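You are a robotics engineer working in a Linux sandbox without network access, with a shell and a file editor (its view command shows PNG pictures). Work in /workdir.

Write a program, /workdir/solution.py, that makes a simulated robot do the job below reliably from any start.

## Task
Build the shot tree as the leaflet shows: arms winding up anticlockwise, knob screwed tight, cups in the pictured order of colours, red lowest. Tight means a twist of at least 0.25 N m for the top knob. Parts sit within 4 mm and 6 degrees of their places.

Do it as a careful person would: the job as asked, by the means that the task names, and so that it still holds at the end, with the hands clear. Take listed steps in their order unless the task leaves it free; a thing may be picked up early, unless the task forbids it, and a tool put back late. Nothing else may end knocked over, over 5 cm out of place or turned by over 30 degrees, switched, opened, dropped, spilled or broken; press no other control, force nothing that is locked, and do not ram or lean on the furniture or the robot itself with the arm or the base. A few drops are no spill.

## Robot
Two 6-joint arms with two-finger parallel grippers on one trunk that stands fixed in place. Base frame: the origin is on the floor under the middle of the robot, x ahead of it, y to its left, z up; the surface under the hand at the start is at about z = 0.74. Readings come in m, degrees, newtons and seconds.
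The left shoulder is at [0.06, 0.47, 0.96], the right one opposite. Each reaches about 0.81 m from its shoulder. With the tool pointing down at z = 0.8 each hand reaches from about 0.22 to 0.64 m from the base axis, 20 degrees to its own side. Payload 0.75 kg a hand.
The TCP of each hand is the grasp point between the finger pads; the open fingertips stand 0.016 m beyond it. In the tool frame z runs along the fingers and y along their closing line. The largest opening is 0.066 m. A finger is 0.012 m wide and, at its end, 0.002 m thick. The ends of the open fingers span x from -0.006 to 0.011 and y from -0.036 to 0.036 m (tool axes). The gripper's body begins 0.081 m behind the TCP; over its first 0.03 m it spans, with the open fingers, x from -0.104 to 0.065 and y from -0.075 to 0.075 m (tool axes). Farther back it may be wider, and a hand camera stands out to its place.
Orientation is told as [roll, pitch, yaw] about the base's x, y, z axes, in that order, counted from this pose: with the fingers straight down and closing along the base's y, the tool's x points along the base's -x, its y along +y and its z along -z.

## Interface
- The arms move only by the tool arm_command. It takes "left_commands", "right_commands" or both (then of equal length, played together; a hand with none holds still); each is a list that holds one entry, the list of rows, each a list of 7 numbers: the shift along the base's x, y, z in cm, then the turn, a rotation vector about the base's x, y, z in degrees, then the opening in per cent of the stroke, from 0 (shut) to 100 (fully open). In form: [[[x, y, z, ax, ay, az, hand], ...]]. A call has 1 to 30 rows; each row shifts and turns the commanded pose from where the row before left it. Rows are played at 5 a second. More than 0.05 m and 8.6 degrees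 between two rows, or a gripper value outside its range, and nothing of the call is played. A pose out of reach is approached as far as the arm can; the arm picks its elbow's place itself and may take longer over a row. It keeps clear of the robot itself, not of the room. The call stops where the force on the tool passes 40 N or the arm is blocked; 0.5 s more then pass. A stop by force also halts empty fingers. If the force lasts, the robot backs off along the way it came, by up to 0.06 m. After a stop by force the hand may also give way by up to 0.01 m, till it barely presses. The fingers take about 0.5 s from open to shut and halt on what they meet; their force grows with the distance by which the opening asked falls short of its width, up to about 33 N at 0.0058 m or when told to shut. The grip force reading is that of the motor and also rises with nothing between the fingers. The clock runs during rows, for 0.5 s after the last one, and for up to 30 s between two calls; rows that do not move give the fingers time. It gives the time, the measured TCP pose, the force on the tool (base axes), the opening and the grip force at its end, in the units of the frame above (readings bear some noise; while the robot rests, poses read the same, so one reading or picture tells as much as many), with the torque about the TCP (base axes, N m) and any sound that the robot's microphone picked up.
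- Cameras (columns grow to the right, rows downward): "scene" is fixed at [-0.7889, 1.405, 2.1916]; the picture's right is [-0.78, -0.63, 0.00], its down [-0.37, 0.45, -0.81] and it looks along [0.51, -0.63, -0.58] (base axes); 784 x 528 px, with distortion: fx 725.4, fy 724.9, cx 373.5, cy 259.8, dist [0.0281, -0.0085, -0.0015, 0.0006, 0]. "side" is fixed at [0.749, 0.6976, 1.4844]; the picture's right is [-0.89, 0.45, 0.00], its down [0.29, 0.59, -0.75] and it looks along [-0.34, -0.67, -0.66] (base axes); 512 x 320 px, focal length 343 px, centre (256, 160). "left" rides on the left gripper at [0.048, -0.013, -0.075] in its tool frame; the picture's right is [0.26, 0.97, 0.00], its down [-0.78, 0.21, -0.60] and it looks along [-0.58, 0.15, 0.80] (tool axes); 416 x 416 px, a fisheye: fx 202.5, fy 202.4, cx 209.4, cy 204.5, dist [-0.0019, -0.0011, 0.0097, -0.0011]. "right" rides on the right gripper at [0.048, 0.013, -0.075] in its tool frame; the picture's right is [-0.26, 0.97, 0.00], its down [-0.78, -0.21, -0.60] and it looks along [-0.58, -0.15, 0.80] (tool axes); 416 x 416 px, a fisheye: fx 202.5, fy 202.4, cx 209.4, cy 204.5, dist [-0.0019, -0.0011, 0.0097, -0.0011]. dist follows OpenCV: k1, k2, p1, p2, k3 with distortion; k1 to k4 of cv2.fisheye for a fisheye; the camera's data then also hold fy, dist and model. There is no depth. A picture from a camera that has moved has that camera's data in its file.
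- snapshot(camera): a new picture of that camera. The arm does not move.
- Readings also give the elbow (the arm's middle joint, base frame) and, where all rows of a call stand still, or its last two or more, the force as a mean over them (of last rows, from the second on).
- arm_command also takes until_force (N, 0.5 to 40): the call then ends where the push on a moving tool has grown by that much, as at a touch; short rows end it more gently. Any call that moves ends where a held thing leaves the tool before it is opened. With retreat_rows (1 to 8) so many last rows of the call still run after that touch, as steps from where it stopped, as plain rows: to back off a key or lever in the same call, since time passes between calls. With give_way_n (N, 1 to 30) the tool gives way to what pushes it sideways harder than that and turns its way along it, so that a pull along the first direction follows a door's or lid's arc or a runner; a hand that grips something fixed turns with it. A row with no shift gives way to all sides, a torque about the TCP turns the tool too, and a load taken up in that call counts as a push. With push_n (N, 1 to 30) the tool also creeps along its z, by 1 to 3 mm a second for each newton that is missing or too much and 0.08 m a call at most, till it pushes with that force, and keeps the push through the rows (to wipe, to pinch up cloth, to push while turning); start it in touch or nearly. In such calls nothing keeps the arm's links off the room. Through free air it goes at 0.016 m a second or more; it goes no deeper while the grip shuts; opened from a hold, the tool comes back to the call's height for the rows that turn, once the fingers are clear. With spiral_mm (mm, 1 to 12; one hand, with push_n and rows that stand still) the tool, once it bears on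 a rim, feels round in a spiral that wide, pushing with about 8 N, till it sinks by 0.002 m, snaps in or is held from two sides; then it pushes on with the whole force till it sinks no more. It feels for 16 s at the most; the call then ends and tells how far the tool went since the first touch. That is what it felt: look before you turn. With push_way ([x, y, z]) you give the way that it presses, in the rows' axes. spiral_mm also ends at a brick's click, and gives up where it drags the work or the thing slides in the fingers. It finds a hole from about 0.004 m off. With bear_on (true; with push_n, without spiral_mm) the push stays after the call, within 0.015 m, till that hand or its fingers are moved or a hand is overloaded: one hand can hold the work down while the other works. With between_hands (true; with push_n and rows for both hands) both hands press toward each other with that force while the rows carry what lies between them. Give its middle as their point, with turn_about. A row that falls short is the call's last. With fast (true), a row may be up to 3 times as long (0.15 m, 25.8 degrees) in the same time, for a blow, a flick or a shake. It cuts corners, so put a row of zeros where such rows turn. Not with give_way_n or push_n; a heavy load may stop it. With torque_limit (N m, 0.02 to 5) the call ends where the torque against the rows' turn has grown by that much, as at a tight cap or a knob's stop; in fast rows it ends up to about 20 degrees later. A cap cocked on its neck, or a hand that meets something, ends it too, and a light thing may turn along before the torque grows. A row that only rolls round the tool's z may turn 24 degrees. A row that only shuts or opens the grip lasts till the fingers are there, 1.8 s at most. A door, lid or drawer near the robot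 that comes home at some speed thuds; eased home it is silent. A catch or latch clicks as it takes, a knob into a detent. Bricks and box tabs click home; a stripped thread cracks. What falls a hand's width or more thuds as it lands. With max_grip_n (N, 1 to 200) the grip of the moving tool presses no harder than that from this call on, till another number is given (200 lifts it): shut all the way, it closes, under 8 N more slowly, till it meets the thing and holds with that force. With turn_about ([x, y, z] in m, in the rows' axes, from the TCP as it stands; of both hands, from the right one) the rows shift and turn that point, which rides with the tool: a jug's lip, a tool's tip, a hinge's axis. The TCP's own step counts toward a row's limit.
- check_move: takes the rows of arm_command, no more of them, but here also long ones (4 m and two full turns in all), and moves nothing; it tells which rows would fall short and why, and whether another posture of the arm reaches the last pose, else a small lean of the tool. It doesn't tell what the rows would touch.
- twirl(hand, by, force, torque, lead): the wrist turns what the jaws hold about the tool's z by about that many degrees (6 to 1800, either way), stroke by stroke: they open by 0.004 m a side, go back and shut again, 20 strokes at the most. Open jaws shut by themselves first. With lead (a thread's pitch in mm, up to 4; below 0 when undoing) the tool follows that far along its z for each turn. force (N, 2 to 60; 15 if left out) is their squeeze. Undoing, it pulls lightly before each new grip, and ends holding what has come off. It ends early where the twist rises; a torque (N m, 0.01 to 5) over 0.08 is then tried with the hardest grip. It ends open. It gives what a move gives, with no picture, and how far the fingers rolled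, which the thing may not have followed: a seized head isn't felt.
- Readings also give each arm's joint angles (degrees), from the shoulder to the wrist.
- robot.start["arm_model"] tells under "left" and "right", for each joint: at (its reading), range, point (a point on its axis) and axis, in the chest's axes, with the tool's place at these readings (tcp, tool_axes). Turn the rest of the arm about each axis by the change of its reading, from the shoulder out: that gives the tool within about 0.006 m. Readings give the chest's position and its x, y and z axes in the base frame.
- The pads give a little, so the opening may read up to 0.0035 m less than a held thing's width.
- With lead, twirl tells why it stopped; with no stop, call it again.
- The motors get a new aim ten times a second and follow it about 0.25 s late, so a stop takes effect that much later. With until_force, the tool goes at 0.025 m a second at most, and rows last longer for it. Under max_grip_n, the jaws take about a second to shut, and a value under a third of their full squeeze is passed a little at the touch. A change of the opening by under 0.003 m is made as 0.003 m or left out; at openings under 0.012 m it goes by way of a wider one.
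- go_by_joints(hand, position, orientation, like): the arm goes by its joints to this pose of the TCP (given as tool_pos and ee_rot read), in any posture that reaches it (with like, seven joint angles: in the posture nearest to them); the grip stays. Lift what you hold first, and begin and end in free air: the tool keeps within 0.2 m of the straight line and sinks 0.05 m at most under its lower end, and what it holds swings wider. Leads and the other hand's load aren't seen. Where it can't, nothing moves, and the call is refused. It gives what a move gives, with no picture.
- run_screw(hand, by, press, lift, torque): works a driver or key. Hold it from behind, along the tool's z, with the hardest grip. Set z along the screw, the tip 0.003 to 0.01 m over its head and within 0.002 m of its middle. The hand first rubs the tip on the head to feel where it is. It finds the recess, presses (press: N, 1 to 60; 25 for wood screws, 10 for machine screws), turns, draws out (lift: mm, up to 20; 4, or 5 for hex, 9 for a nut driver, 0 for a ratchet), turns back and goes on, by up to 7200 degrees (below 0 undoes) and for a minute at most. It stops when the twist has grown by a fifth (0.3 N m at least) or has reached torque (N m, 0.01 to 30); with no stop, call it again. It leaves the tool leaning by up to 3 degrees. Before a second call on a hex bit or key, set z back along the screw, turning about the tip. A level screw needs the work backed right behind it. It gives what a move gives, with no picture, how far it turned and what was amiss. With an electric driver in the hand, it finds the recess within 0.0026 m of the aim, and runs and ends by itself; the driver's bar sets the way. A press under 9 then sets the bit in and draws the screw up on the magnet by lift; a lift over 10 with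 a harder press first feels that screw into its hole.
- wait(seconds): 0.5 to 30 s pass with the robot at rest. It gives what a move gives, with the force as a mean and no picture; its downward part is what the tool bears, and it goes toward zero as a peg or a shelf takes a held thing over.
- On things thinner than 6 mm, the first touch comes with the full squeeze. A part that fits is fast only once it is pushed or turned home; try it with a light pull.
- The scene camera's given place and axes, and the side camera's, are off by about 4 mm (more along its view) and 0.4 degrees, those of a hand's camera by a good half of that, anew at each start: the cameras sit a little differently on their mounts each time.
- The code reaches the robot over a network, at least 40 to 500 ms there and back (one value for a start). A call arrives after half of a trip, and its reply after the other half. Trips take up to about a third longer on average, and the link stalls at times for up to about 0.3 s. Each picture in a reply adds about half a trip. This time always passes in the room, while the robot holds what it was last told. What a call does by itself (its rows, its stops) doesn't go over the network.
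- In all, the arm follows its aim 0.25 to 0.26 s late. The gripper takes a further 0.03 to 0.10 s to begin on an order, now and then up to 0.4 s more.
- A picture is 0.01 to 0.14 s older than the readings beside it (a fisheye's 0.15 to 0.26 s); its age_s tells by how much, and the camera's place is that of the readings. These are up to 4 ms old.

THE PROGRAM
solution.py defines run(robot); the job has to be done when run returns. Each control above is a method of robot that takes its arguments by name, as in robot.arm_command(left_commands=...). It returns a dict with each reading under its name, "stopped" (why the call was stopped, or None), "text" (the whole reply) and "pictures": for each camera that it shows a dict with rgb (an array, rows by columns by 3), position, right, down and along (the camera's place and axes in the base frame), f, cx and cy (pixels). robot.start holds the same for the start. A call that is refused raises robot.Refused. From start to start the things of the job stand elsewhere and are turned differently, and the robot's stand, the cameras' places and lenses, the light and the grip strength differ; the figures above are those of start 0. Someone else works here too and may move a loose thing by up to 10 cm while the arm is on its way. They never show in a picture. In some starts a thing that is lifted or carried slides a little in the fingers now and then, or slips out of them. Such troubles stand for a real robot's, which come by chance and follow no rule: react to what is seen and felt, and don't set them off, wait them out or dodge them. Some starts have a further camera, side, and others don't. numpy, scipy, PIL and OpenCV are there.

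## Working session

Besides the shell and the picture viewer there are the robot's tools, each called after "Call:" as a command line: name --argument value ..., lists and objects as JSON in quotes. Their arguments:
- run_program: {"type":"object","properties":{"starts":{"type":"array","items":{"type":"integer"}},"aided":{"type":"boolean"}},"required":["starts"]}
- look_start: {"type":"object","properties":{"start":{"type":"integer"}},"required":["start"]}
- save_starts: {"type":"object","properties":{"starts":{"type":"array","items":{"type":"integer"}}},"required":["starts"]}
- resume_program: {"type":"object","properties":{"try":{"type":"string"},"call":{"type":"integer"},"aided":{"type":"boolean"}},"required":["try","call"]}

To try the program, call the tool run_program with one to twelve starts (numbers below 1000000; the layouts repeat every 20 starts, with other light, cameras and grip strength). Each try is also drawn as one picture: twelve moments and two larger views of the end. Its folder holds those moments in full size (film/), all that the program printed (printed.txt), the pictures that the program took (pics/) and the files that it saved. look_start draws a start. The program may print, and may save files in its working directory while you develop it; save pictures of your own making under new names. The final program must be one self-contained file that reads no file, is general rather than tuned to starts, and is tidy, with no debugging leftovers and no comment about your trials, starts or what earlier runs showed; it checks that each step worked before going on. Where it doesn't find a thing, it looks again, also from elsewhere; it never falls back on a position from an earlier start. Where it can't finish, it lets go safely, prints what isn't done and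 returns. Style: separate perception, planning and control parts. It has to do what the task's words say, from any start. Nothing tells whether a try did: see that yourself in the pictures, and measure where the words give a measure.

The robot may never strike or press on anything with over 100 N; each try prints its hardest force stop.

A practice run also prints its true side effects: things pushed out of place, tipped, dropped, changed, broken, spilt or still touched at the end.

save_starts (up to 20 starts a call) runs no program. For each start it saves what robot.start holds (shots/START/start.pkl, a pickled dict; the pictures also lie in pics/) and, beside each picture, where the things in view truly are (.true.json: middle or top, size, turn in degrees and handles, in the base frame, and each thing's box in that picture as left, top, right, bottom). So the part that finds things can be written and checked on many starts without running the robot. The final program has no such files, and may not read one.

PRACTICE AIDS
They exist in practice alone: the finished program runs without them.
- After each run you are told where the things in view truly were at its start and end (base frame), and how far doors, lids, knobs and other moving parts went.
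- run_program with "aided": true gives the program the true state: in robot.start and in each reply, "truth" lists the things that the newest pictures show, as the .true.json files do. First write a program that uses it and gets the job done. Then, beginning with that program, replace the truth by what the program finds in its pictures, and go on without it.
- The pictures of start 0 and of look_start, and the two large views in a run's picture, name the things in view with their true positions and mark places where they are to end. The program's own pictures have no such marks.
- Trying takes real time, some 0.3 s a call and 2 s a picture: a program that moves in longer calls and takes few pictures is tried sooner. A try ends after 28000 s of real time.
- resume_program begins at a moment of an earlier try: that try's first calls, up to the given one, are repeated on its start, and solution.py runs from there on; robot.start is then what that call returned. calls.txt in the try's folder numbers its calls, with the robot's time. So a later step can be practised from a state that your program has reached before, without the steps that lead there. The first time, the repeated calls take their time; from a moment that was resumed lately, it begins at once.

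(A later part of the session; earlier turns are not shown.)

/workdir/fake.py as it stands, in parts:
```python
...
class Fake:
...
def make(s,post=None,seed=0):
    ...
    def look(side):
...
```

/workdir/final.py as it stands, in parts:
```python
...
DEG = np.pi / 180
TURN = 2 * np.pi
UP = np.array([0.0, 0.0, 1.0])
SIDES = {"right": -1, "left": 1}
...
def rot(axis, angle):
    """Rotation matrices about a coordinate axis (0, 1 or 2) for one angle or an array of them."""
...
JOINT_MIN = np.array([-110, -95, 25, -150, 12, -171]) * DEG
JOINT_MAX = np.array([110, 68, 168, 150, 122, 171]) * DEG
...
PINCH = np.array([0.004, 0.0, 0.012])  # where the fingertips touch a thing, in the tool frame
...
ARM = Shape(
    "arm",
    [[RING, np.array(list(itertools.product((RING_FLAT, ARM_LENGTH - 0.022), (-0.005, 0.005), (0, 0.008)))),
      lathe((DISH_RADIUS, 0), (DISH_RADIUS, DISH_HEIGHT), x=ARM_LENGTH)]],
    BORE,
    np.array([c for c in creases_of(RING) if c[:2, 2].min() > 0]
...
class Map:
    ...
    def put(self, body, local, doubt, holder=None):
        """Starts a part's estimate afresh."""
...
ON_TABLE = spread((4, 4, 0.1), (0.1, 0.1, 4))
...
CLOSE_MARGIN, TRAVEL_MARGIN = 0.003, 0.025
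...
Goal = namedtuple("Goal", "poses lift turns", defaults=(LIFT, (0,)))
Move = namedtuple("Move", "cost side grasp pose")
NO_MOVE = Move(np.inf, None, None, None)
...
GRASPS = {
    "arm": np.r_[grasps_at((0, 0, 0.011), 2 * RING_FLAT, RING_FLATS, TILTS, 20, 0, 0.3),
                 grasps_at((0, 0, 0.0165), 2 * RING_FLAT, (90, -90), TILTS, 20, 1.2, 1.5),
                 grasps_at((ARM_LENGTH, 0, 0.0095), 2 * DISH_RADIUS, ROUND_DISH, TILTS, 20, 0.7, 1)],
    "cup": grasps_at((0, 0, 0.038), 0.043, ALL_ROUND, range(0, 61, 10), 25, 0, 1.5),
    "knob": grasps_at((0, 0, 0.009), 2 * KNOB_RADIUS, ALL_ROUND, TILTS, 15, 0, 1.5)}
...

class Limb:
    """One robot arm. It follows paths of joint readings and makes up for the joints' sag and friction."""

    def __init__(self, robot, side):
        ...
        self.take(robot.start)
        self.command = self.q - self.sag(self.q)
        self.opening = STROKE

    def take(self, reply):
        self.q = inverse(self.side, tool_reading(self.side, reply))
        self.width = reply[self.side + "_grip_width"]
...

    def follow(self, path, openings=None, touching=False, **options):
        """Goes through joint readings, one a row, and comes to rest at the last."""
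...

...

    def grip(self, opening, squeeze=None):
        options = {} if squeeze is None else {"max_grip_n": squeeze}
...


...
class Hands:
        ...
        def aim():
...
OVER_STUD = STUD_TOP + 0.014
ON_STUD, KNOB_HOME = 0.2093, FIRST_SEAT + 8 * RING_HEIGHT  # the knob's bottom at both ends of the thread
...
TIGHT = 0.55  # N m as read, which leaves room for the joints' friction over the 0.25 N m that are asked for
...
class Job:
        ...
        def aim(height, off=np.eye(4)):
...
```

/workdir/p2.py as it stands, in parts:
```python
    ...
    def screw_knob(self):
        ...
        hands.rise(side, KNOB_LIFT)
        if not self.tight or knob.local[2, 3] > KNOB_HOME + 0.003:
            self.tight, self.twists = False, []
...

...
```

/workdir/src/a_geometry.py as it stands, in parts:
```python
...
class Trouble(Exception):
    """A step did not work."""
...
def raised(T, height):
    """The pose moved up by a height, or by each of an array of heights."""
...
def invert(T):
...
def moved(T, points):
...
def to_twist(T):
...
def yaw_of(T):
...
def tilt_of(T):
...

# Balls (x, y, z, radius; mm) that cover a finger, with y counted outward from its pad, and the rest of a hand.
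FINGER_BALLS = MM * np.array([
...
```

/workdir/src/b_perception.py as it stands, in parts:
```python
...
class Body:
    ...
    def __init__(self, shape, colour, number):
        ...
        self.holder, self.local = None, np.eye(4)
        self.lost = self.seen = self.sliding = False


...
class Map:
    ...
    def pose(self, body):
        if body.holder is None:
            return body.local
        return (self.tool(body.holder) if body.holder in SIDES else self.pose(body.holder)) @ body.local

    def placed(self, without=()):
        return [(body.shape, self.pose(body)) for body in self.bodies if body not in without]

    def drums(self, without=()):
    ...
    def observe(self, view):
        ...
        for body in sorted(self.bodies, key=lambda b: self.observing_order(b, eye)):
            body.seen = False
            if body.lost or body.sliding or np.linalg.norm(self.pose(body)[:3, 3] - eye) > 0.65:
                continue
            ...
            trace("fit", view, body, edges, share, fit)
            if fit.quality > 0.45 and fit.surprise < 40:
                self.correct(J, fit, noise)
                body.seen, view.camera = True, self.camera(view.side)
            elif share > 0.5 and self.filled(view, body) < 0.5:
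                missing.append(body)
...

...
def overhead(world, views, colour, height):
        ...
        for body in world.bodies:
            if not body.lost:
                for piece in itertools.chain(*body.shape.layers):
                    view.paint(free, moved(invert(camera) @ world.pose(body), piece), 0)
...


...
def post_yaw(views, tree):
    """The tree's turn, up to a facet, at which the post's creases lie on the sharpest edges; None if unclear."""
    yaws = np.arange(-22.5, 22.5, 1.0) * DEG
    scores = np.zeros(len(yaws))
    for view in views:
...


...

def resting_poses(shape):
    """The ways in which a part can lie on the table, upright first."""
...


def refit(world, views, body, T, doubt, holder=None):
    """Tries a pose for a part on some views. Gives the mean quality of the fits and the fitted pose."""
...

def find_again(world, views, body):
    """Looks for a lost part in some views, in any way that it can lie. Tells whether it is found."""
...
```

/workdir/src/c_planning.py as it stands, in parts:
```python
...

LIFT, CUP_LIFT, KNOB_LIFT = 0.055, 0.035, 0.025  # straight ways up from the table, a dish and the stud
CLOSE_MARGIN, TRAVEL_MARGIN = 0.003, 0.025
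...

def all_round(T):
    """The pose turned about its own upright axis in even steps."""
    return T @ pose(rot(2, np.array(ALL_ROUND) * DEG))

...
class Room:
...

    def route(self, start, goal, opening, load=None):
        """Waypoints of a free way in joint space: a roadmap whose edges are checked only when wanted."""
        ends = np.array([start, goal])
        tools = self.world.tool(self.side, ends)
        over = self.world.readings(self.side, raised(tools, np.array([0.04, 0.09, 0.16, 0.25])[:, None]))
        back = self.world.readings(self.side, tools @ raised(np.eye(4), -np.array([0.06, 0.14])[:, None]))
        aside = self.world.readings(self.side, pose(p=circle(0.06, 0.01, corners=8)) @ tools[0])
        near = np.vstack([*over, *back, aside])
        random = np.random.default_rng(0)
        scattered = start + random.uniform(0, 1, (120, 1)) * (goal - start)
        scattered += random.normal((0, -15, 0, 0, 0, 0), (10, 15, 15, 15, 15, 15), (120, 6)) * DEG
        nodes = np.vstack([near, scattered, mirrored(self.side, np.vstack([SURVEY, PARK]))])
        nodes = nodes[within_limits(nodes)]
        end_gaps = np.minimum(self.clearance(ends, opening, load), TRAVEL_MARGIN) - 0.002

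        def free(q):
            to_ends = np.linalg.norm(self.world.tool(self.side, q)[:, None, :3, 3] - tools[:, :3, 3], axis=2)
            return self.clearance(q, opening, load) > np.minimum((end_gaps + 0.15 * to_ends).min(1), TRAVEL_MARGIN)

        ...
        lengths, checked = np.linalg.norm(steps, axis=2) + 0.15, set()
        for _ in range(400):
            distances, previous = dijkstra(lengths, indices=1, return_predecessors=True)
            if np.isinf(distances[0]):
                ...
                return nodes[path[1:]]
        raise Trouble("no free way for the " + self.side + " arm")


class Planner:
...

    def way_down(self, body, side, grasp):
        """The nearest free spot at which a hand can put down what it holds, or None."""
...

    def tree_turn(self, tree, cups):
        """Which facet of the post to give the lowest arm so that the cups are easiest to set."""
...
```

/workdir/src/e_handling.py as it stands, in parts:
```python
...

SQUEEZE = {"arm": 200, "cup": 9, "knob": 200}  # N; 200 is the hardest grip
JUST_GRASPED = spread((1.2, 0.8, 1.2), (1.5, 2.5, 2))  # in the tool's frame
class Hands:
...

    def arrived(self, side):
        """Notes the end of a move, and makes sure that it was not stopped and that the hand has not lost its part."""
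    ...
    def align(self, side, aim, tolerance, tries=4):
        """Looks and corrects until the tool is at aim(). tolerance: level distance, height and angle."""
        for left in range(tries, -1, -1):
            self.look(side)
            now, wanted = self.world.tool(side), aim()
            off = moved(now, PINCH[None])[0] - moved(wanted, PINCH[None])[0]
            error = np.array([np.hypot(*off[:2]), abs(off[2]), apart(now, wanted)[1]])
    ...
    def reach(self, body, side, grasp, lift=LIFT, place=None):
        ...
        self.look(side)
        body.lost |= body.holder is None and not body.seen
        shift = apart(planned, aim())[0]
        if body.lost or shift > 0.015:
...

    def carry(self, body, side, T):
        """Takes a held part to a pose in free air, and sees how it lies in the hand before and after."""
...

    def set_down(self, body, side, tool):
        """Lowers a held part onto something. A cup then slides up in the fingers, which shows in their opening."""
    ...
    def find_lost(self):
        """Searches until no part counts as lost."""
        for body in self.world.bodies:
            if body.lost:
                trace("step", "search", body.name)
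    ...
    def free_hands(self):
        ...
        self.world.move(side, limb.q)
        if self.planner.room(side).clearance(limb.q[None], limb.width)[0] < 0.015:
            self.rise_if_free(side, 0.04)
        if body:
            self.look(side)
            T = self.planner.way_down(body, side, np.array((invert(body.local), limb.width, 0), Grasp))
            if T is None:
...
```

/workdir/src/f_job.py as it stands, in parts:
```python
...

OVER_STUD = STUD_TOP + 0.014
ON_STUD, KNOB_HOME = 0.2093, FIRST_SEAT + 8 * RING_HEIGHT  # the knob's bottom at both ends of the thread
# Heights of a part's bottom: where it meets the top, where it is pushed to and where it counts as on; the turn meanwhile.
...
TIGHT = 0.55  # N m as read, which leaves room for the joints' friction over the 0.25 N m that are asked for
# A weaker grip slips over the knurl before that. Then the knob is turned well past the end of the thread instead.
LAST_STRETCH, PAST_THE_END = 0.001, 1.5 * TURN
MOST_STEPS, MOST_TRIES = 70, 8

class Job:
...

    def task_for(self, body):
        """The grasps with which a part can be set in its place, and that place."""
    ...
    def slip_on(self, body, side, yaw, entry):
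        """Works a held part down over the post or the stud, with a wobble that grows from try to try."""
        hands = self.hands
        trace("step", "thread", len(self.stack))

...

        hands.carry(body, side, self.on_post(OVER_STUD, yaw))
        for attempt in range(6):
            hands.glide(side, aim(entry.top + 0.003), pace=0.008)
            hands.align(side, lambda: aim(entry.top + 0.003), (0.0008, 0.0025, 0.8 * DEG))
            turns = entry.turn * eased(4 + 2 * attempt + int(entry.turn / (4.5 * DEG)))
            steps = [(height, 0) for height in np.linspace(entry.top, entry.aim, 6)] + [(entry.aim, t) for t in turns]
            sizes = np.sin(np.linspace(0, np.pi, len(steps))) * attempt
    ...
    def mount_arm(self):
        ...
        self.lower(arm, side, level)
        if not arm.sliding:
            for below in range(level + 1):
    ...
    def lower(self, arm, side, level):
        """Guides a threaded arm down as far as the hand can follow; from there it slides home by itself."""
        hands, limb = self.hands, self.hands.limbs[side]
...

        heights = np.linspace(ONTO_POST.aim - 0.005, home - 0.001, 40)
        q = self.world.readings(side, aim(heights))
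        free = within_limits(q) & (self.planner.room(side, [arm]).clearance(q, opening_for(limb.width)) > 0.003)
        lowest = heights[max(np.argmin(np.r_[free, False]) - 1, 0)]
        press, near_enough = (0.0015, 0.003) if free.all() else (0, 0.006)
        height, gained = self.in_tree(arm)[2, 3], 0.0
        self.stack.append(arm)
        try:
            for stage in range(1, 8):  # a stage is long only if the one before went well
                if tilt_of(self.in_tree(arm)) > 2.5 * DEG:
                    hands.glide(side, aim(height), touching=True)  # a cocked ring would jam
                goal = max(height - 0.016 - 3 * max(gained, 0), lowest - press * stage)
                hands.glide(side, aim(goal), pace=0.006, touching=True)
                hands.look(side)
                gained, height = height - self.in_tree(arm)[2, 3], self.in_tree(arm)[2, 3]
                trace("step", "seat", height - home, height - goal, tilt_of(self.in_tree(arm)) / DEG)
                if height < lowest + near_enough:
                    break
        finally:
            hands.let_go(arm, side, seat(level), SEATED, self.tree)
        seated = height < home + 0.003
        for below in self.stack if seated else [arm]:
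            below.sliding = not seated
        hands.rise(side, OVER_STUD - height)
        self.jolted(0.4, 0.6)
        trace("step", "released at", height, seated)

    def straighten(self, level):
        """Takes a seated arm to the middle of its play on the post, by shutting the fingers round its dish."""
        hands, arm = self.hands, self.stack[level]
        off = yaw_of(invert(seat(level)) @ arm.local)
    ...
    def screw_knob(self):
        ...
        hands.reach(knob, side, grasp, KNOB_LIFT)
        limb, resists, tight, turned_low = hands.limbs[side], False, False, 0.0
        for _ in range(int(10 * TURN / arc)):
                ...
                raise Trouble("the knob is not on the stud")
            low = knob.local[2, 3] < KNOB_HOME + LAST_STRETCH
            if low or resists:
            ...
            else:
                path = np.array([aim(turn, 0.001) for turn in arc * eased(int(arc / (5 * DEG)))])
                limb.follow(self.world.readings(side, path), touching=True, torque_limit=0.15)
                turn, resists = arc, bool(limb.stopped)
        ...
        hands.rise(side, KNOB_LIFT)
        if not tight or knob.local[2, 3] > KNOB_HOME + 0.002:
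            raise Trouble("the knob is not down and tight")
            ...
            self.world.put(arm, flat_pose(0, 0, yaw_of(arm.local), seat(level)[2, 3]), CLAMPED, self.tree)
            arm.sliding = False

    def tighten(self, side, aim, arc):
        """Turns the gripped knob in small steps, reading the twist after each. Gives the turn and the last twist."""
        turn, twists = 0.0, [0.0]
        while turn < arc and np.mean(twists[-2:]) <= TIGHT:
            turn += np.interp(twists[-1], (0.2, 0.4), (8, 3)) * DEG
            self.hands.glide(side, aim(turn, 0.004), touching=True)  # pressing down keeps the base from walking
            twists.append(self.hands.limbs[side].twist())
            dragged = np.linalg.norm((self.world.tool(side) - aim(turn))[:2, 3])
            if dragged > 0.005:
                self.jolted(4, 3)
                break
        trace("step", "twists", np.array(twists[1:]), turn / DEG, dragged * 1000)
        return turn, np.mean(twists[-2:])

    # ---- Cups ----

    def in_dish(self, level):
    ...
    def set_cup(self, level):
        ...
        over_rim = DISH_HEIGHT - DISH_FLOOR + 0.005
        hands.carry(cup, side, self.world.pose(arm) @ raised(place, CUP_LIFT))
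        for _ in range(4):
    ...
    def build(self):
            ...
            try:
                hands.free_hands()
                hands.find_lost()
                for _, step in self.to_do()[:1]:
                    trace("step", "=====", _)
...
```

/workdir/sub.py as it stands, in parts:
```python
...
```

```bash
cd /workdir && cat > x9.py <<'E'
from sub import *
# ---- control
sub(Dd,'''class Limb:
''','''def last_ways(start, path):
    """For each row of a path, the way in which each joint has last moved."""
    ways, last = [np.zeros(6)], start
    for q in path:
        moving = np.abs(q - last) > 0.04 * DEG
        ways.append(np.where(moving, np.sign(q - last), ways[-1]))
        last = np.where(moving, q, last)
    return np.array(ways[1:])


class Limb:
''')
sub(Dd,'''        self.opening = STROKE

''','''        self.opening = STROKE
        self.miss = 0.0  # how far from its aim the tool came to rest

''')
sub(Dd,"                self.command = self.q\n","                self.command = self.q - self.sag(self.q)\n")
cut(Dd,"    def follow(self","    def grip(self",'''    def follow(self, path, openings=None, touching=False, ways=None, **options):
        """Goes through joint readings, one a row, and comes to rest at the last."""
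        levers = gravity_levers(self.side, path)
        plain = path - JOINT_SAG * levers
        ways = last_ways(self.q, path) if ways is None else ways
        commands = plain + ways * (JOINT_FRICTION + LOADED_FRICTION * np.abs(levers))
        if openings is not None:
            openings = np.pad(np.broadcast_to(openings, len(path)), (0, 2), mode="edge")
        self.play(np.vstack([commands, commands[-1], plain[-1]]), openings, **options)
        self.miss = apart(*forward(self.side, np.array([self.q, path[-1]]))[2])[0]
        if not touching and not self.stopped:  # a long miss is no error of the model to be made up for
            self.command = self.command + 0.004 / max(self.miss, 0.008) * (self.q - path[-1])

    def travel(self, waypoints, opening=None):
        """Goes straight in joint space from one waypoint to the next, easing in and out of each."""
        path, ways, start = [], [], self.q
        for end in waypoints:
            tools = forward(self.side, np.linspace(start, end, 9))[2]
            length = np.linalg.norm(np.diff(tools[:, :3, 3], axis=0), axis=1).sum()
            rows = int(max(length / 0.03, np.abs(end - start).max() / (6 * DEG))) + 2
            path.append(start + np.outer(eased(rows), end - start))
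            # A joint that barely moves is shaken free of its friction by the others.
            ways += [np.clip((end - start) / (2.5 * DEG), -1, 1)] * rows
            start = end
        self.follow(np.vstack(path), opening, ways=np.array(ways))

''')
# ---- hanging arms
sub(B,"        self.lost = self.seen = self.sliding = False\n","        self.lost = self.seen = self.missed = False\n        self.hanging = 0.0  # how far above its seat an arm on the post may still be\n")
sub(B,'''        return [(body.shape, self.pose(body)) for body in self.bodies if body not in without]
''','''        """Shapes and poses of the parts; an arm that may hang anywhere on the post comes several times."""
        return [(body.shape, raised(self.pose(body), height)) for body in self.bodies if body not in without
                for height in np.linspace(0, body.hanging, int(np.ceil(body.hanging / 0.016)) + 1)]
''')
sub(B,"            body.seen = False\n            if body.lost or body.sliding or","            body.seen = body.missed = False\n            if body.lost or body.hanging or")
sub(B,'''            if fit.quality > 0.45 and fit.surprise < 40:
                self.correct(J, fit, noise)
                body.seen, view.camera = True, self.camera(view.side)
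''','''            body.seen = fit.quality > 0.45 and fit.surprise < 40
            body.missed = not body.seen
            if body.seen:
                self.correct(J, fit, noise)
                view.camera = self.camera(view.side)
''')
sub(F,"if not arm.sliding:","if not arm.hanging:")
sub(F,"            arm.sliding = False\n","            arm.hanging = 0.0\n")
cut(F,"        heights = np.linspace(ONTO_POST.aim","    def straighten(",'''        heights = np.linspace(ONTO_POST.aim - 0.005, home - 0.001, 40)
        q = self.world.readings(side, aim(heights))
        self.stack.append(arm)
        gaps = self.planner.room(side, self.stack).clearance(q, opening_for(limb.width))
        free = within_limits(q) & (gaps > 0.003)
        lowest = heights[max(np.argmin(np.r_[free, False]) - 1, 0)]
        press, near_enough = (0.0015, 0.003) if free.all() else (0, 0.012)
        height, gained = self.in_tree(arm)[2, 3], 0.0
        try:
            for stage in range(1, 8):  # a stage is long only if the one before went well
                if tilt_of(self.in_tree(arm)) > 2.5 * DEG:
                    hands.glide(side, aim(height), touching=True)  # a cocked ring would jam
                goal = max(height - 0.016 - 3 * max(gained, 0), lowest - press * stage)
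                hands.glide(side, aim(goal), pace=0.006, touching=True)
                hands.look(side)
                gained, height = height - self.in_tree(arm)[2, 3], self.in_tree(arm)[2, 3]
                trace("step", "seat", height - home, height - goal, tilt_of(self.in_tree(arm)) / DEG)
                if height < lowest + near_enough:
                    break
        finally:
            hands.let_go(arm, side, seat(level), SEATED, self.tree)
        left = min(height, max(home + 0.01, HIGHEST_HANGING)) - home
        arm.hanging = left
        for below in self.stack:
            below.hanging = min(below.hanging, left) if left > 0.003 else 0.0
        hands.rise(side, OVER_STUD - height)
        self.jolted(0.4, 0.6)
        trace("step", "released at", height, left)

''')
sub(F,"from there it slides home by itself.","from there it slides or later arms push it.")
sub(F,"OVER_STUD = STUD_TOP + 0.014\n","OVER_STUD = STUD_TOP + 0.022\nHIGHEST_HANGING = 0.135  # an arm that sticks higher up is pushed down to here by the next one\n")
sub(C,"0.055, 0.035, 0.025  #","0.055, 0.035, 0.027  #")
E
PYTHONPATH=. python3 x9.py; grep -n sliding src/*.py; sleep 200; cat v/x4a.txt v/x4b.txt | grep -v Setback
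```

```text
300 301
301 231
303 137
305 259
309 336
310 246
311 275
312 254
315 253
```

```bash
cd /workdir && cat > x10.py <<'E'
import pickle,glob,collections
for f in sorted(glob.glob('v/seen_*.pkl')):
    out=[]
    for c,stack,fits in pickle.load(open(f,'rb')):
        fits=[x for x in fits]
        ok=[x[3]>0.45 and x[4]<40 for x in fits]; s=sum(ok); m=len(ok)-s
        if m and (m>=2 or m>=s): out.append('c%d %s %d/%d'%(c,[n for n in stack if n not in('look','align','build','step','carry','trace')][-1:],s,m))
    print(f,len(out),' '.join(out[:22]))
E
python3 x10.py
```

```text
v/seen_300.pkl 0 
v/seen_301.pkl 0 
v/seen_303.pkl 49 c237 ['slip_on'] 2/3 c239 ['slip_on'] 2/3 c241 ['slip_on'] 2/3 c243 ['slip_on'] 3/2 c246 ['slip_on'] 2/3 c248 ['slip_on'] 3/2 c250 ['slip_on'] 3/2 c252 ['slip_on'] 3/2 c254 ['slip_on'] 3/2 c256 ['slip_on'] 3/2 c259 ['slip_on'] 2/3 c261 ['slip_on'] 2/3 c263 ['slip_on'] 2/3 c265 ['slip_on'] 2/3 c267 ['slip_on'] 2/3 c269 ['slip_on'] 3/2 c272 ['slip_on'] 3/2 c274 ['slip_on'] 3/2 c276 ['slip_on'] 2/3 c278 ['slip_on'] 2/3 c280 ['slip_on'] 2/3 c282 ['slip_on'] 3/2
v/seen_305.pkl 1 c380 ['slip_on'] 7/2
v/seen_309.pkl 1 c40 ['view_from_above'] 164/2
v/seen_310.pkl 0 
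v/seen_311.pkl 1 c651 [] 6/2
v/seen_312.pkl 8 c40 ['view_from_above'] 171/2 c65 ['reach'] 0/1 c543 ['reach'] 5/2 c625 ['reach'] 2/2 c627 ['reach'] 2/3 c682 ['reach'] 7/2 c684 ['reach'] 7/2 c731 [] 6/2
v/seen_315.pkl 1 c706 [] 4/2
```

```bash
cd /workdir && cat > x11.py <<'E'
from sub import *
# ---- perception
sub(B,'''may still be

''','''may still be

    def astray(self):
        """Whether the part is lost, or what it stands on."""
        return self.lost or isinstance(self.holder, Body) and self.holder.astray()

''')
sub(B,"            if body.lost or body.hanging or np","            if body.astray() or body.hanging or np")
sub(B,"            if not body.lost:\n                for piece","            if not body.astray():\n                for piece")
sub(B,"    yaws = np.arange(-22.5, 22.5, 1.0) * DEG\n","    yaws = yaw_of(tree.local) + np.arange(-22.5, 22.5, 1.0) * DEG\n")
cut(B,"def resting_poses(shape):","def refit(",'''def find_tree(world, views):
    """Looks for the tree after it was moved; its arms tell how it is turned. Tells whether it is found."""
    tree = world.bodies[0]
    score, T = likely_poses(world, views, tree, np.eye(4), 1, tree.local[:3, 3])[0]
    turns = np.arange(-180, 180, 2) * DEG
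    poses = T @ pose(rot(2, yaw_of(tree.local) + turns))
    match = -0.1 * np.abs(turns)
    for (_, arm), view in itertools.product(world.placed([b for b in world.bodies if b.holder is not tree]), views):
        points = moved(invert(view.camera) @ poses @ invert(tree.local) @ arm, balls_of(ARM)[:, :3])
        match += sample(view.likeness("gold"), view.project(points)).mean(1)
    trace("tree again", score, T[:2, 3] * 1000, turns[match.argmax()] / DEG, match.max(), np.median(match))
    if score > 0.2:
        world.put(tree, poses[match.argmax()], ON_TABLE)
    return not tree.lost


def resting(shape, R):
    """The pose in which a part with that orientation touches the table."""
    return pose(R, -(np.vstack(shape.layers[0]) @ R[2]).min() * UP)


def resting_poses(shape):
    """The ways in which a part can lie on the table, upright first."""
    turns = {"arm": [rot(1, 184 * DEG), rot(0, 90 * DEG) @ rot(2, 3 * DEG), rot(0, -90 * DEG) @ rot(2, -3 * DEG)],
             "cup": [rot(1, 84.4 * DEG), rot(1, np.pi)], "knob": [rot(1, 110 * DEG), rot(1, np.pi)]}
    return [resting(shape, R) for R in [np.eye(3)] + turns[shape.name]]


''')
sub(B,'''def find_again(world, views, body):''','''def find_in_hand(world, view, body):
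    """Looks for a held part that has swung round between the fingertips."""
    local = body.local
    fits = [refit(world, [view], body, T @ local, spread(4, 7), view.side) for T in swung(np.arange(-96, 97, 12) * DEG)]
    quality, T = max(fits, key=lambda fit: fit[0])
    trace("in hand", [round(float(fit[0]), 2) for fit in fits])
    body.local, body.seen = local, quality > 0.6
    if body.seen:
        world.put(body, T, spread(2, 2), view.side)


def find_again(world, views, body):''')
sub(A,'''# Balls (x, y, z, radius; mm) that cover a finger''','''def swung(angle):
    """A turn about the line between the fingertips, in the tool's frame."""
    return pinching(PINCH, rot(1, angle))


# Balls (x, y, z, radius; mm) that cover a finger''')
# ---- planning
cut(C,"    def way_down(self","    def tree_turn(",'''    def nearest_spots(self, body, rest):
        here = self.world.pose(body)[:3, 3]
        return sorted(self.free_spots(body, rest), key=lambda poses: np.linalg.norm(poses[0, :3, 3] - here))

    def way_down(self, body, side, grasp):
        """The nearest free spot at which a hand can put down what it holds, best upright; or None."""
        for R in (np.eye(3), rot(1, TIPPED[body.shape.name]), self.world.pose(body)[:3, :3]):
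            for poses in self.nearest_spots(body, resting(body.shape, R)):
                usable, best = self.holds(body, side, grasp[None], Goal(poses))
                if len(usable) and usable["cost"][0] < grasp["cost"] + 2:
                    return best[0]
        return None

    def overturning(self, body):
        """A move that takes a part off its head."""
        grasps = GRASPS[body.shape.name].copy()
        grasps["tool"] = grasps["tool"] @ swung(np.pi)
        usable = {side: self.holds(body, side, grasps)[0] for side in SIDES}
        for poses in self.nearest_spots(body, resting(body.shape, rot(1, TIPPED[body.shape.name]))):
            for side in SIDES:
                both, best = self.holds(body, side, usable[side], Goal(poses))
                if len(both):
                    k = both["cost"].argmin()
                    return Move(both["cost"][k], side, both[k], best[k])
        return NO_MOVE

''')
sub(C,'''

def all_round(T):''','''# How a part is put down that cannot be held upright: an arm then falls flat, the others lie on their sides.
TIPPED = {"arm": 60 * DEG, "cup": 84.4 * DEG, "knob": 110 * DEG}


def all_round(T):''')
# ---- handling
sub(E,"SQUEEZE = {",'HELD_UP = 0.013  # a hand that ends this far from its aim has met something\nSQUEEZE = {')
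sub(E,'''    def arrived(self, side):''','''    def check_tree(self):
        """Makes sure that the last picture showed the tree where the map has it."""
        tree = self.world.bodies[0]
        parts = [body for body in self.world.bodies if tree in (body, body.holder)]
        if 2 * sum(part.missed for part in parts) > sum(part.seen for part in parts):
            tree.lost = True
            raise Trouble("the tree is not where it was")

    def arrived(self, side):''')
sub(E,'''        for left in range(tries, -1, -1):
''','''        for left in range(tries, -1, -1):
            if self.limbs[side].miss > HELD_UP:
                raise Trouble(f"the {side} hand is held up")
''')
sub(E,'''        body.lost |= body.holder is None and not body.seen
''','''        if body.holder is None:
            body.lost |= not body.seen
        else:
            self.check_tree()
''')
cut(E,"    def carry(self","    def set_down(",'''    def look_at_load(self, side):
        view, body = self.look(side), self.held(side)
        if not body.seen:
            find_in_hand(self.world, view, body)

    def carry(self, body, side, T):
        """Takes a held part to a pose in free air, and sees how it lies in the hand before and after."""
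        self.look_at_load(side)
        q = self.world.readings(side, self.tool_for(body, T))
        if not ((q > JOINT_MIN - 3 * DEG) & (q < JOINT_MAX + 3 * DEG)).all():
            raise Trouble(f"the {body.name} has slid too far in the fingers")
        self.travel(side, q)
        self.look_at_load(side)

    def carry_to_tree(self, body, side, T):
        self.carry(body, side, T)
        self.check_tree()
        if not body.seen:
            raise Trouble(f"cannot make out the {body.name} in the hand")

''')
sub(E,'''        if self.planner.room(side).clearance(limb.q[None], limb.width)[0] < 0.015:
            self.rise_if_free(side, 0.04)
        if body:
            self.look(side)
''','''        if limb.miss > HELD_UP or self.planner.room(side).clearance(limb.q[None], limb.width)[0] < 0.015:
            self.rise_if_free(side, 0.04)
        if body:
            self.look_at_load(side)
''')
sub(E,'''        """Searches until no part counts as lost."""
        for body in self.world.bodies:
''','''        """Searches for the parts other than the tree that count as lost."""
        for body in self.world.bodies[1:]:
''')
# ---- job
sub(F,'''        hands.carry(body, side, self.on_post(OVER_STUD, yaw))
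''','''        hands.carry_to_tree(body, side, self.on_post(OVER_STUD, yaw))
''')
sub(F,'''(0.0008, 0.0025, 0.8 * DEG))
''','''(0.0008, 0.0025, 0.8 * DEG))
            hands.check_tree()
''')
sub(F,"hands.carry(cup, side,","hands.carry_to_tree(cup, side,")
sub(F,'''    def task_for(self, body):''','''    def find_tree(self):
        hands, before = self.hands, self.tree.local
        views = list(hands.view_from_above(self.on_post(0.1)[:3, 3], 0.3, 65 * DEG, 3))
        if not find_tree(self.world, views):
            raise Trouble("cannot find the tree")
        if all(arm.hanging for arm in self.stack):
            self.sight_post()
            self.world.put(self.tree, self.tree.local, spread((2, 2, 0.1), (0.05, 0.05, 1)))
        hands.look(hands.active)
        trace("step", "tree now", self.tree.local[:2, 3] * 1000, yaw_of(self.tree.local) / DEG)

    def recover(self):
        """Empties the hands, finds what is lost and takes fallen parts off their heads."""
        self.hands.free_hands()
        if self.tree.lost:
            self.find_tree()
        self.hands.find_lost()
        for body in self.world.loose():
            if tilt_of(body.local) > 135 * DEG and (move := self.planner.overturning(body)).side:
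                self.hands.shift(body, move)

    def task_for(self, body):''')
sub(F,"        hands, before = self.hands, self.tree.local\n","        hands = self.hands\n")
sub(F,'''                hands.free_hands()
                hands.find_lost()
''','''                self.recover()
''')
# knob
sub(F,'''# A weaker grip slips over the knurl before that. Then the knob is turned well past the end of the thread instead.
LAST_STRETCH, PAST_THE_END = 0.001, 1.5 * TURN
''','''# A weaker grip slips over the knurl before that; each ridge is a new try with all the twist that it can give.
LEAST_SLIP, SLIPPING_TURN = 0.32, 0.75 * TURN
LAST_STRETCH = 0.002
''')
sub(F,"resists, tight, turned_low = hands.limbs[side], False, False, 0.0","resists, tight, slipped = hands.limbs[side], False, False, 0.0")
cut(F,"            low = knob.local[2, 3] <","            else:\n                path = np.array([aim(turn, 0.001)",'''            if resists or knob.local[2, 3] < KNOB_HOME + LAST_STRETCH:
                turn, twist, slips = self.tighten(side, aim, arc)
                slipped += slips * turn
                resists, tight = slips or twist > TIGHT / 2, twist > TIGHT or slipped > SLIPPING_TURN
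''')
sub(F,"knob.local[2, 3] > KNOB_HOME + 0.002:","knob.local[2, 3] > KNOB_HOME + 0.003:")
cut(F,"    def tighten(self","    # ---- Cups",'''    def tighten(self, side, aim, arc):
        """Turns the gripped knob in small steps. Gives the turn, the last twist and whether the fingers slipped."""
        limb = self.hands.limbs[side]
        turn, twists, widths = 0.0, [0.0], [limb.width]
        while turn < arc and np.mean(twists[-2:]) <= TIGHT:
            turn += np.interp(twists[-1], (0.2, 0.4), (8, 3)) * DEG
            self.hands.glide(side, aim(turn, 0.004), touching=True)  # pressing down keeps the base from walking
            twists.append(limb.twist())
            widths.append(limb.width)
            if np.linalg.norm((self.world.tool(side) - aim(turn))[:2, 3]) > 0.005:
                self.jolted(4, 3)
                break
        trace("step", "twists", np.array(twists[1:]), turn / DEG, np.ptp(widths) * 1000)
        return turn, np.mean(twists[-2:]), max(twists) > LEAST_SLIP and np.ptp(widths) > 0.0006

''')
E
PYTHONPATH=. python3 x11.py && python3 build.py && (timeout 550 python3 fake.py "range(0,8,2)" > v/f0.txt 2>&1 & timeout 550 python3 fake.py "range(1,8,2)" > v/f1.txt 2>&1; wait; cat v/f0.txt v/f1.txt)
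```

```text
once only: []
undefined side top
undefined sign top
undefined x top
undefined y top
undefined z top
undefined piece top
undefined c top
undefined a top
undefined b top
undefined azimuth top
lines 2153 long: [887, 1590, 1745]
0 [ 0.47 -0.01] 90 calls 395 cpu 12 armL0.5 armR0.5 armL0.6 armR0.5 armR0.5 armL3.8 armR0.0 > armR0.5 armL0.7 knoL0.5 arc100 knoR0.9 redR1.0 oraL0.0 yelR0.0 greL0.0 teaR0.0 bluL0.0 > bluR0.0 purR0.6 pinL0.0
2 [ 0.41 -0.01] 180 calls 400 cpu 15 armL1.6 > armR0.5 armR0.5 armL0.5 armL0.5 armL0.5 armL1.0 armL0.5 armL0.0 > armL0.6 knoR0.0 arc100 knoR0.1 redR0.0 oraL0.0 yelR0.0 greL0.0 > greR3.4 teaR0.0 bluL0.0 purR0.5 pinL0.0
4 [ 0.41 -0.06] 90 calls 396 cpu 13 armR0.0 > armL0.5 armR0.5 armR0.5 armR0.5 armL0.5 armR0.5 armR1.3 armL0.0 > armL0.7 knoR0.7 arc100 knoR0.0 redR0.0 oraL0.0 yelR0.0 greL0.1 teaR0.0 bluL0.4 > bluR0.0 purR0.0 pinL0.0
6 [ 0.47 -0.01] 90 calls 385 cpu 12 armL0.5 armR0.8 armL0.8 armR0.5 armR0.8 armR1.2 armL0.9 > armR0.7 armR0.8 > armR0.6 knoR0.2 arc100 knoR0.9 redR1.0 oraL0.0 yelR0.0 greL0.0 teaR0.0 bluR0.4 purR0.6 pinL0.0
1 [ 0.47 -0.01] 90 calls 399 cpu 15 armL0.6 armR0.8 armL0.8 
  !!no free way for the left arm!! > armR0.5 armR0.5 armR0.5 armR0.5 armL0.6 armR2.9 > armR0.9 knoR0.2 arc100 knoR0.9 redR1.0 oraL1.1 yelR0.0 greL0.0 teaR0.0 bluL0.0 > bluR0.0 purR0.6 pinL0.0
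3 [ 0.41 -0.01] 180 calls 388 cpu 13 armR0.5 armR0.5 armR0.5 armL0.5 armL0.8 armL0.5 armR2.2 armL1.0 > armL0.6 knoR0.0 arc100 knoR0.1 redR0.0 oraL0.0 yelR0.0 greL0.0 > greR3.4 teaR0.0 bluL0.0 purR0.5 pinL0.0
5 [ 0.47 -0.06] 90 calls 412 cpu 13 armR0.5 armR0.5 armR0.5 armR0.5 armL1.0 armL0.0 > armL1.0 armL0.0 > armL1.2 greL0.0 > armL2.5 > armL1.1 knoR0.0 arc100 knoR0.1 redR0.4 oraL0.0 yelR0.0 greR0.0 teaR0.0 bluL0.0 > bluR0.0 purR0.1 pinL0.4
7 [ 0.47 -0.11] 135 calls 411 cpu 13 armR0.3 > armR0.5 armR0.5 armR0.5 armR0.5 armR1.8 armL1.3 armL0.0 > armR0.5 armL0.7 > armR0.7 knoR0.1 arc100 knoR0.0 redR0.0 oraL0.0 yelR0.0 greL0.0 > greR0.0 teaR0.0 bluL0.0 > bluR0.0 purR0.1 pinL0.0
```

```bash
cd /workdir && cat > x12.py <<'E'
import fake,sys,numpy as np
P=fake.P; D=P.DEG
s=int(sys.argv[1]); R,j=fake.make(s%20,seed=s//20); W=j.world
orr=P.Room.route
def route(self,start,goal,opening,load=None):
    try: return orr(self,start,goal,opening,load)
    except P.Trouble:
        ends=np.array([start,goal]); print('ends',ends/D,self.gaps(ends,opening,load),self.gaps(ends,opening))
        b=j.hands.held(self.side); print('held in tree',P.to_twist(j.in_tree(b))/np.r_[[1e-3]*3,[D]*3],[a.hanging for a in j.stack]); print('tool',P.invert(j.tree.local)@W.tool(self.side))
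        raise SystemExit
P.Room.route=route
j.build()
E
python3 x12.py 1
```

```text
ends [[-70.52  56.81  53.48  31.67  91.64  53.12]
 [-60.51  44.26  42.29  33.66  75.22 116.03]] (array([0.02, 0.02]), array([0.05, 0.23])) (array([0.02, 0.03]), array([0.06, 0.24]))
held in tree [ 51.02 132.59  55.     0.     0.   141.  ] [np.float64(0.05899998940053443), np.float64(0.05899998940053443)]
tool [[ 0.61 -0.63  0.48  0.04]
 [-0.5  -0.78 -0.39  0.14]
 [ 0.62 -0.   -0.79  0.07]
 [ 0.    0.    0.    1.  ]]
```

```bash
cd /workdir && cat > x13.py <<'E'
from sub import *
cut(C,"    def route(self","        ends = np.array([start, goal])",'''    def route(self, start, goal, opening, load=None):
        """Waypoints of a free way in joint space; a narrower one if there is no other."""
        for margin, count in ((TRAVEL_MARGIN, 120), (0.017, 400)):
            waypoints = self.search(start, goal, opening, load, margin, count)
            if waypoints is not None:
                return waypoints
        raise Trouble(f"no free way for the {self.side} arm")

    def search(self, start, goal, opening, load, margin, count):
        """Searches a roadmap of so many scattered postures, whose edges are checked only when wanted."""
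''')
sub(C,"random.uniform(0, 1, (120, 1))","random.uniform(0, 1, (count, 1))")
sub(C,"(10, 15, 15, 15, 15, 15), (120, 6))","(10, 15, 15, 15, 15, 15), (count, 6))")
sub(C,"load), TRAVEL_MARGIN) - 0.002","load), margin) - 0.002")
sub(C,".min(1), TRAVEL_MARGIN)",".min(1), margin)")
sub(C,"        for _ in range(400):\n","        for _ in range(3 * count):\n")
sub(C,'''        raise Trouble("no free way for the " + self.side + " arm")\n''',"        return None\n")
E
PYTHONPATH=. python3 x13.py && python3 build.py | grep -v top && (timeout 570 python3 fake.py "[1]+list(range(8,40,2))" > v/f0.txt 2>&1 & timeout 570 python3 fake.py "range(9,42,2)" > v/f1.txt 2>&1; wait; cat v/f0.txt v/f1.txt | cut -c1-260)
```

```text
once only: []
lines 2161 long: [887, 1598, 1753]
1 [ 0.47 -0.01] 90 calls 386 cpu 13 armL0.6 armR0.8 armL0.8 armR0.5 armR0.5 armR0.5 armL0.6 armR2.9 > armR0.9 knoR0.2 arc100 knoR0.9 redR1.0 oraL1.1 yelR0.0 greL0.0 teaR0.0 bluL0.0 > bluR0.0 purR0.6 pinL0.0
8 [ 0.47 -0.01] 90 calls 410 cpu 13 armL0.5 armR0.5 armR0.5 armL0.6 armL0.5 armL0.0 > armR0.7 armR1.9 > armR0.5 armR1.9 > armR0.6 knoR0.2 arc100 knoR0.9 redR1.1 oraL0.0 yelR0.0 greL0.0 teaR0.0 bluL0.0 > bluR0.0 purR0.6 pinL0.0
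10 [ 0.47 -0.01] 90 calls 406 cpu 13 armR2.9 > armL0.6 armL0.5 armR0.5 armR0.5 armR0.9 armR1.7 armL0.0 > armL0.6 armL0.7 > armR0.7 knoR0.2 arc100 knoR0.9 redR2.0 oraL0.0 yelR0.0 greL0.0 teaR0.0 bluL0.0 > bluR0.0 purR0.6 pinL0.0
12 [ 0.47 -0.11] 135 calls 428 cpu 11 knoR0.0 > armR0.5 armR0.5 armR0.5 armR1.0 armR2.0 armL0.0 > armR0.7 armL0.0 > armR0.6 armL0.3 > armR0.9 knoR0.0 arc100 knoR0.0 redR0.0 oraL0.0 yelR0.0 greL0.0 > greR0.0 teaR0.0 bluL2.0 > bluR0.0 purR0.1 pinL0.0
14 [ 0.47 -0.01] 90 calls 387 cpu 12 armL0.6 armL0.5 armR0.5 armR0.5 armL0.6 armL0.6 armL3.1 armL0.3 > armL0.7 knoR0.2 arc100 knoR0.9 redR1.1 oraL0.0 yelR0.0 greL0.0 teaR0.0 bluL0.0 > bluR0.0 purR0.6 pinL0.0
16 [ 0.47 -0.11] 135 calls 421 cpu 13 armR0.2 > armR0.5 armR0.5 armR0.5 armR0.5 armR0.5 armR0.9 armL0.0 > armR0.7 armL1.5 knoL0.0 > knoR0.0 arc100 knoR0.0 redR0.0 oraL0.0 yelR0.0 greL0.0 > greR0.0 teaR0.0 bluL0.4 > bluR0.0 purR0.1 pinL0.0
18 [ 0.52 -0.11] 135 calls 436 cpu 14 armR0.5 armR0.5 armR0.5 armR0.5 armR0.5 armR0.0 > armR0.5 armL0.0 > armR0.5 armL0.8 > armR0.6 knoL0.2 > knoR0.0 arc100 knoR0.1 redR0.0 oraL0.1 yelR0.0 greL0.0 > greR0.0 teaR0.0 bluL0.0 > bluR0.6 purR1.6 pinL0.4
20 [ 0.47 -0.  ] 138 calls 413 cpu 13 armR0.5 armL0.7 armL0.7 armR0.6 armL2.3 armR0.0 > armR0.5 armL0.5 armR0.0 > armL0.6 knoL0.4 arc100 knoL1.1 redR0.0 oraL0.0 yelR0.0 greL0.0 > greR0.0 teaR0.0 bluL1.0 purR0.0 > purL0.0 pinL0.0
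22 [ 0.41 -0.01] 180 calls 390 cpu 16 armL1.6 > armL0.5 armR0.5 armR0.7 armL0.5 armL0.5 armL0.5 armL0.5 armL0.1 > armL0.6 knoR0.1 arc100 knoR0.1 redR0.0 oraL0.0 yelR0.0 greL0.0 > greR2.1 teaR0.1 bluL0.0 purR0.6 pinL0.0
24 [ 0.41 -0.06] 90 calls 399 cpu 13 armR0.0 > armL0.5 armR0.5 armR0.5 armR0.5 armL0.5 armR0.5 armR1.3 armL0.0 > armL0.7 knoL0.5 arc100 knoR0.0 redR0.0 oraL0.0 yelR0.0 greL0.1 teaR0.0 bluL0.4 > bluR0.0 purR0.0 pinL0.0
26 [ 0.47 -0.01] 91 calls 416 cpu 13 armL0.5 armR0.5 armL0.8 armR0.5 armR0.9 armR1.5 armL0.3 > armR0.5 armR0.8 > armR0.6 knoR0.2 arc80 knoR0.4 redR1.0 oraL0.0 yelR0.0 greL0.0 teaR0.0 bluR0.4 purR0.7 pinL0.0
28 [ 0.47 -0.  ] 88 calls 404 cpu 13 armL0.5 armR0.5 armL0.6 armL1.0 armR0.5 armL0.1 > armL0.8 armR1.7 > armR0.6 armR1.9 > armR0.6 knoR0.3 arc100 knoR1.1 redR1.8 oraL0.0 yelR0.0 greL0.0 teaR0.0 bluL0.0 > bluR0.0 purR0.7 pinL0.0
30 [ 0.46 -0.01] 91 calls 405 cpu 13 armR3.0 > armL0.5 armL0.5 armR0.5 armR0.5 armR0.9 armR1.4 armL0.0 > armL0.6 armL0.7 > armL0.8 knoR0.2 arc100 knoR0.9 redR1.5 oraL0.0 yelR0.0 greL0.0 teaR0.0 bluL0.0 > bluR0.0 purR0.6 pinL0.0
32 [ 0.47 -0.12] 135 calls 429 cpu 12 armR0.5 armR0.5 armR0.5 armR1.0 armR2.0 armL0.0 > armR0.7 armL0.0 > armR0.6 armL0.3 > armR1.0 knoL0.0 > knoR0.0 arc100 knoR0.0 redR0.0 oraL0.0 yelR0.0 greL0.0 > greR0.0 teaR0.0 bluL2.0 > bluR0.0 purR0.1 pinL0.0
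34 [ 0.46 -0.02] 179 calls 397 cpu 14 purR0.0 > armR0.5 armL0.5 armL0.8 armL0.5 armR0.7 armL0.0 > armL0.5 armL0.5 armR0.6 knoR0.1 arc100 knoR0.6 redR0.0 oraL0.0 yelR0.0 greL0.0 > greR0.0 teaR0.4 bluL0.0 purL0.0 pinL0.0
36 [ 0.47 -0.12] 135 calls 433 cpu 14 armR0.1 > armR0.5 armR0.5 armR0.5 armR0.5 armR0.5 armR0.9 armL0.0 > armR0.7 armL0.1 > armR0.7 knoL0.0 > knoR0.0 arc100 knoR0.0 redR0.0 oraL0.0 yelR0.0 greL0.0 > greR0.0 teaR0.0 bluL0.4 > bluR0.0 purR0.1 pinL0.0
38 [ 0.52 -0.12] 135 calls 432 cpu 13 armR0.5 armR0.5 armR0.5 armR0.5 armR0.5 armR0.0 > armR0.5 armL0.3 > armR0.5 armL0.0 > armR0.7 knoL0.0 > knoR0.0 arc100 knoR0.1 redR0.0 oraL0.4 yelR0.0 greL0.0 > greR0.0 teaR0.0 bluL0.0 > bluR0.5 purR1.5 pinL0.4
9 [ 0.41 -0.06] 90 calls 420 cpu 14 purR0.0 > armR0.9 > armR0.5 armR0.5 armR0.5 armR0.5 armR0.5 armL0.8 armL0.0 > armL0.5 armL2.7 > armR1.4 knoL0.5 arc100 knoR0.0 redR0.0 oraL0.0 yelR0.0 greL0.1 teaR0.0 bluL0.0 > bluR0.0 purR0.0 pinL0.0
11 [ 0.52 -0.11] 135 calls 401 cpu 11 armR2.7 > armR0.5 armR0.5 armR0.5 armR0.5 armR0.5 armR0.5 armR0.0 > armR0.5 armL0.0 > armR0.6 knoR1.6 arc100 knoR0.1 redR0.0 oraL0.1 yelR0.0 greL0.0 > greR0.0 teaR0.0 bluR0.9 purR1.6 pinL0.4
13 [ 0.47 -0.01] 90 calls 415 cpu 14 armR0.7 > armL0.6 armR0.5 armR0.5 armR0.5 armL0.0 > armL0.5 armR1.8 armL0.2 > armL0.6 armL0.0 > armL0.7 knoL0.5 arc100 knoR0.9 redR1.0 oraL0.0 yelR0.0 greL0.0 teaR0.0 bluL0.0 > bluR0.0 purR0.6 pinL0.1
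15 [ 0.47 -0.01] 90 calls 405 cpu 14 armL0.5 armR0.5 armR0.5 armR0.5 armR0.5 armL0.6 armL0.0 > armL0.6 armL0.3 > armR0.6 knoR0.2 > knoR0.2 arc100 knoR0.9 redR1.0 oraL0.0 yelR0.0 greL0.0 teaR0.0 bluL0.0 > bluR0.0 purR0.6 pinL2.1
17 [ 0.47 -0.06] 90 calls 390 cpu 10 armR0.5 armR0.7 armR0.9 armR0.4 > armR0.5 armL0.9 armL1.4 armL0.0 > armL1.0 armL1.3 knoR0.0 arc100 knoR0.1 redR0.4 oraL0.0 yelR0.0 greL0.4 teaR0.0 bluR1.7 purR0.1 pinL0.4
19 [ 0.47 -0.06] 90 calls 404 cpu 11 armR0.5 armR0.5 armR0.5 armR0.5 armL1.2 armL1.0 armL0.0 > armL1.0 armL0.7 > armR0.6 knoL1.3 arc100 knoR0.1 redR0.4 oraL0.0 yelR0.0 greL0.4 teaR0.0 bluL1.6 > bluR0.0 purR0.1 pinL0.4
21 [ 0.46 -0.01] 179 calls 408 cpu 12 armR0.5 armR0.5 armL0.5 armR0.5 armL0.6 armL1.0 > armR0.8 armR0.0 > armR0.5 armR2.8 > armR0.6 knoL0.4 arc100 knoR0.7 redR0.0 oraL1.1 yelR0.0 greL0.0 > greR0.0 teaR0.4 bluL0.0 purR1.1 pinL0.0
23 [ 0.4  -0.01] 133 calls 373 cpu 11 armR0.5 armR0.5 armR0.6 armR1.8 armL0.5 armL1.0 armL0.5 armL1.0 > armL0.6 knoL1.0 arc100 knoR0.1 redR0.0 oraL0.0 yelR0.0 greL0.5 teaR0.0 bluL0.4 purR1.5 pinL0.0
25 [ 0.46 -0.05] -179 calls 407 cpu 12 armR1.1 > armR0.5 armR0.6 armR0.5 armR2.0 armL0.0 > armL0.5 armR0.5 armL1.4 armL0.7 > armL0.7 knoL1.0 arc100 knoR0.1 redR0.0 oraL0.4 yelR0.0 greL0.0 > greR0.1 teaR0.3 bluL0.0 purR0.1 pinR0.0
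27 [ 0.46 -0.11] 137 calls 424 cpu 14 armR0.3 > armR0.5 armR0.5 armR0.5 armR0.5 armR1.7 armL1.5 armL0.0 > armR0.7 armL0.7 > armR0.6 knoL0.0 > knoR0.0 arc100 knoR0.0 redR0.0 oraL0.0 yelR0.0 greL0.0 > greR0.0 teaR0.0 bluL0.0 > bluR0.0 purR0.0 pinL0.0
29 [ 0.41 -0.06] 91 calls 419 cpu 13 purR0.0 > armR0.9 > armR0.5 armR0.5 armR0.5 armR0.5 armR0.5 armL0.8 armL0.0 > armL0.5 armL3.5 > armL0.6 knoL1.3 arc100 knoR0.0 redR0.0 oraL0.0 yelR0.0 greL0.1 teaR0.0 bluL0.0 > bluR0.0 purR0.0 pinL0.0
31 [ 0.52 -0.1 ] 136 calls 416 cpu 12 armR2.7 > armR0.5 armR0.5 armR0.5 armR0.5 armR0.5 armR0.5 armR0.0 > armR0.5 armL0.0 > armR0.6 knoL0.0 > knoR0.1 arc100 knoR0.2 redR0.0 oraL0.0 yelR0.0 greL0.0 > greR0.0 teaR0.0 bluR1.2 purR2.0 pinL0.4
33 [ 0.48 -0.01] 89 calls 435 cpu 14 armR1.5 > armR0.7 armL0.6 armR0.6 armL0.7 armR0.5 armL2.0 armL0.0 > armL0.7 armL0.0 > armL0.8 knoL0.5 arc80 knoR0.5 redR1.5 oraL0.0 yelR0.0 greL0.0 teaR0.0 bluL0.0 > bluR0.0 purR1.0 pinL0.1
35 [ 0.46 -0.01] -180 calls 400 cpu 13 pinL0.5 > armR0.5 armR0.5 armR0.5 armL0.7 armR0.7 armL1.5 armL0.5 armL0.7 > armR0.6 knoL0.5 arc100 knoR0.8 redR0.0 oraL0.0 yelR0.0 greL0.0 > greR0.0 teaR0.5 bluL0.0 purR1.0 pinL0.0
37 [ 0.46 -0.05] 180 calls 389 cpu 11 armR0.5 armR0.5 armR1.0 armL0.9 armL3.2 armL0.9 armL0.8 armR0.7 > armR0.6 knoR0.0 arc100 knoR0.1 redR0.0 oraL0.4 yelR0.0 greL0.0 > greR0.0 teaR0.2 bluL0.0 purR0.1 pinL0.0
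39 [ 0.46 -0.06] 90 calls 404 cpu 12 armR0.5 armR0.5 armR0.5 armR0.5 armL1.5 armL0.8 armL0.0 > armL0.8 armL0.7 > armR0.6 knoL1.2 arc100 knoR0.1 redR0.4 oraL0.0 yelR0.0 greL0.4 teaR0.0 bluL1.6 > bluR0.0 purR0.0 pinL0.4
41 [ 0.47 -0.  ] 89 calls 387 cpu 12 armL0.5 armR0.5 armR0.5 armR0.5 armR0.5 armR0.5 armL0.6 armR3.0 > armR0.7 knoL0.4 arc100 knoL0.9 redR1.3 oraL1.7 yelR0.0 greL0.0 teaR0.0 bluL0.0 > bluR0.0 purR0.7 pinL0.0
```

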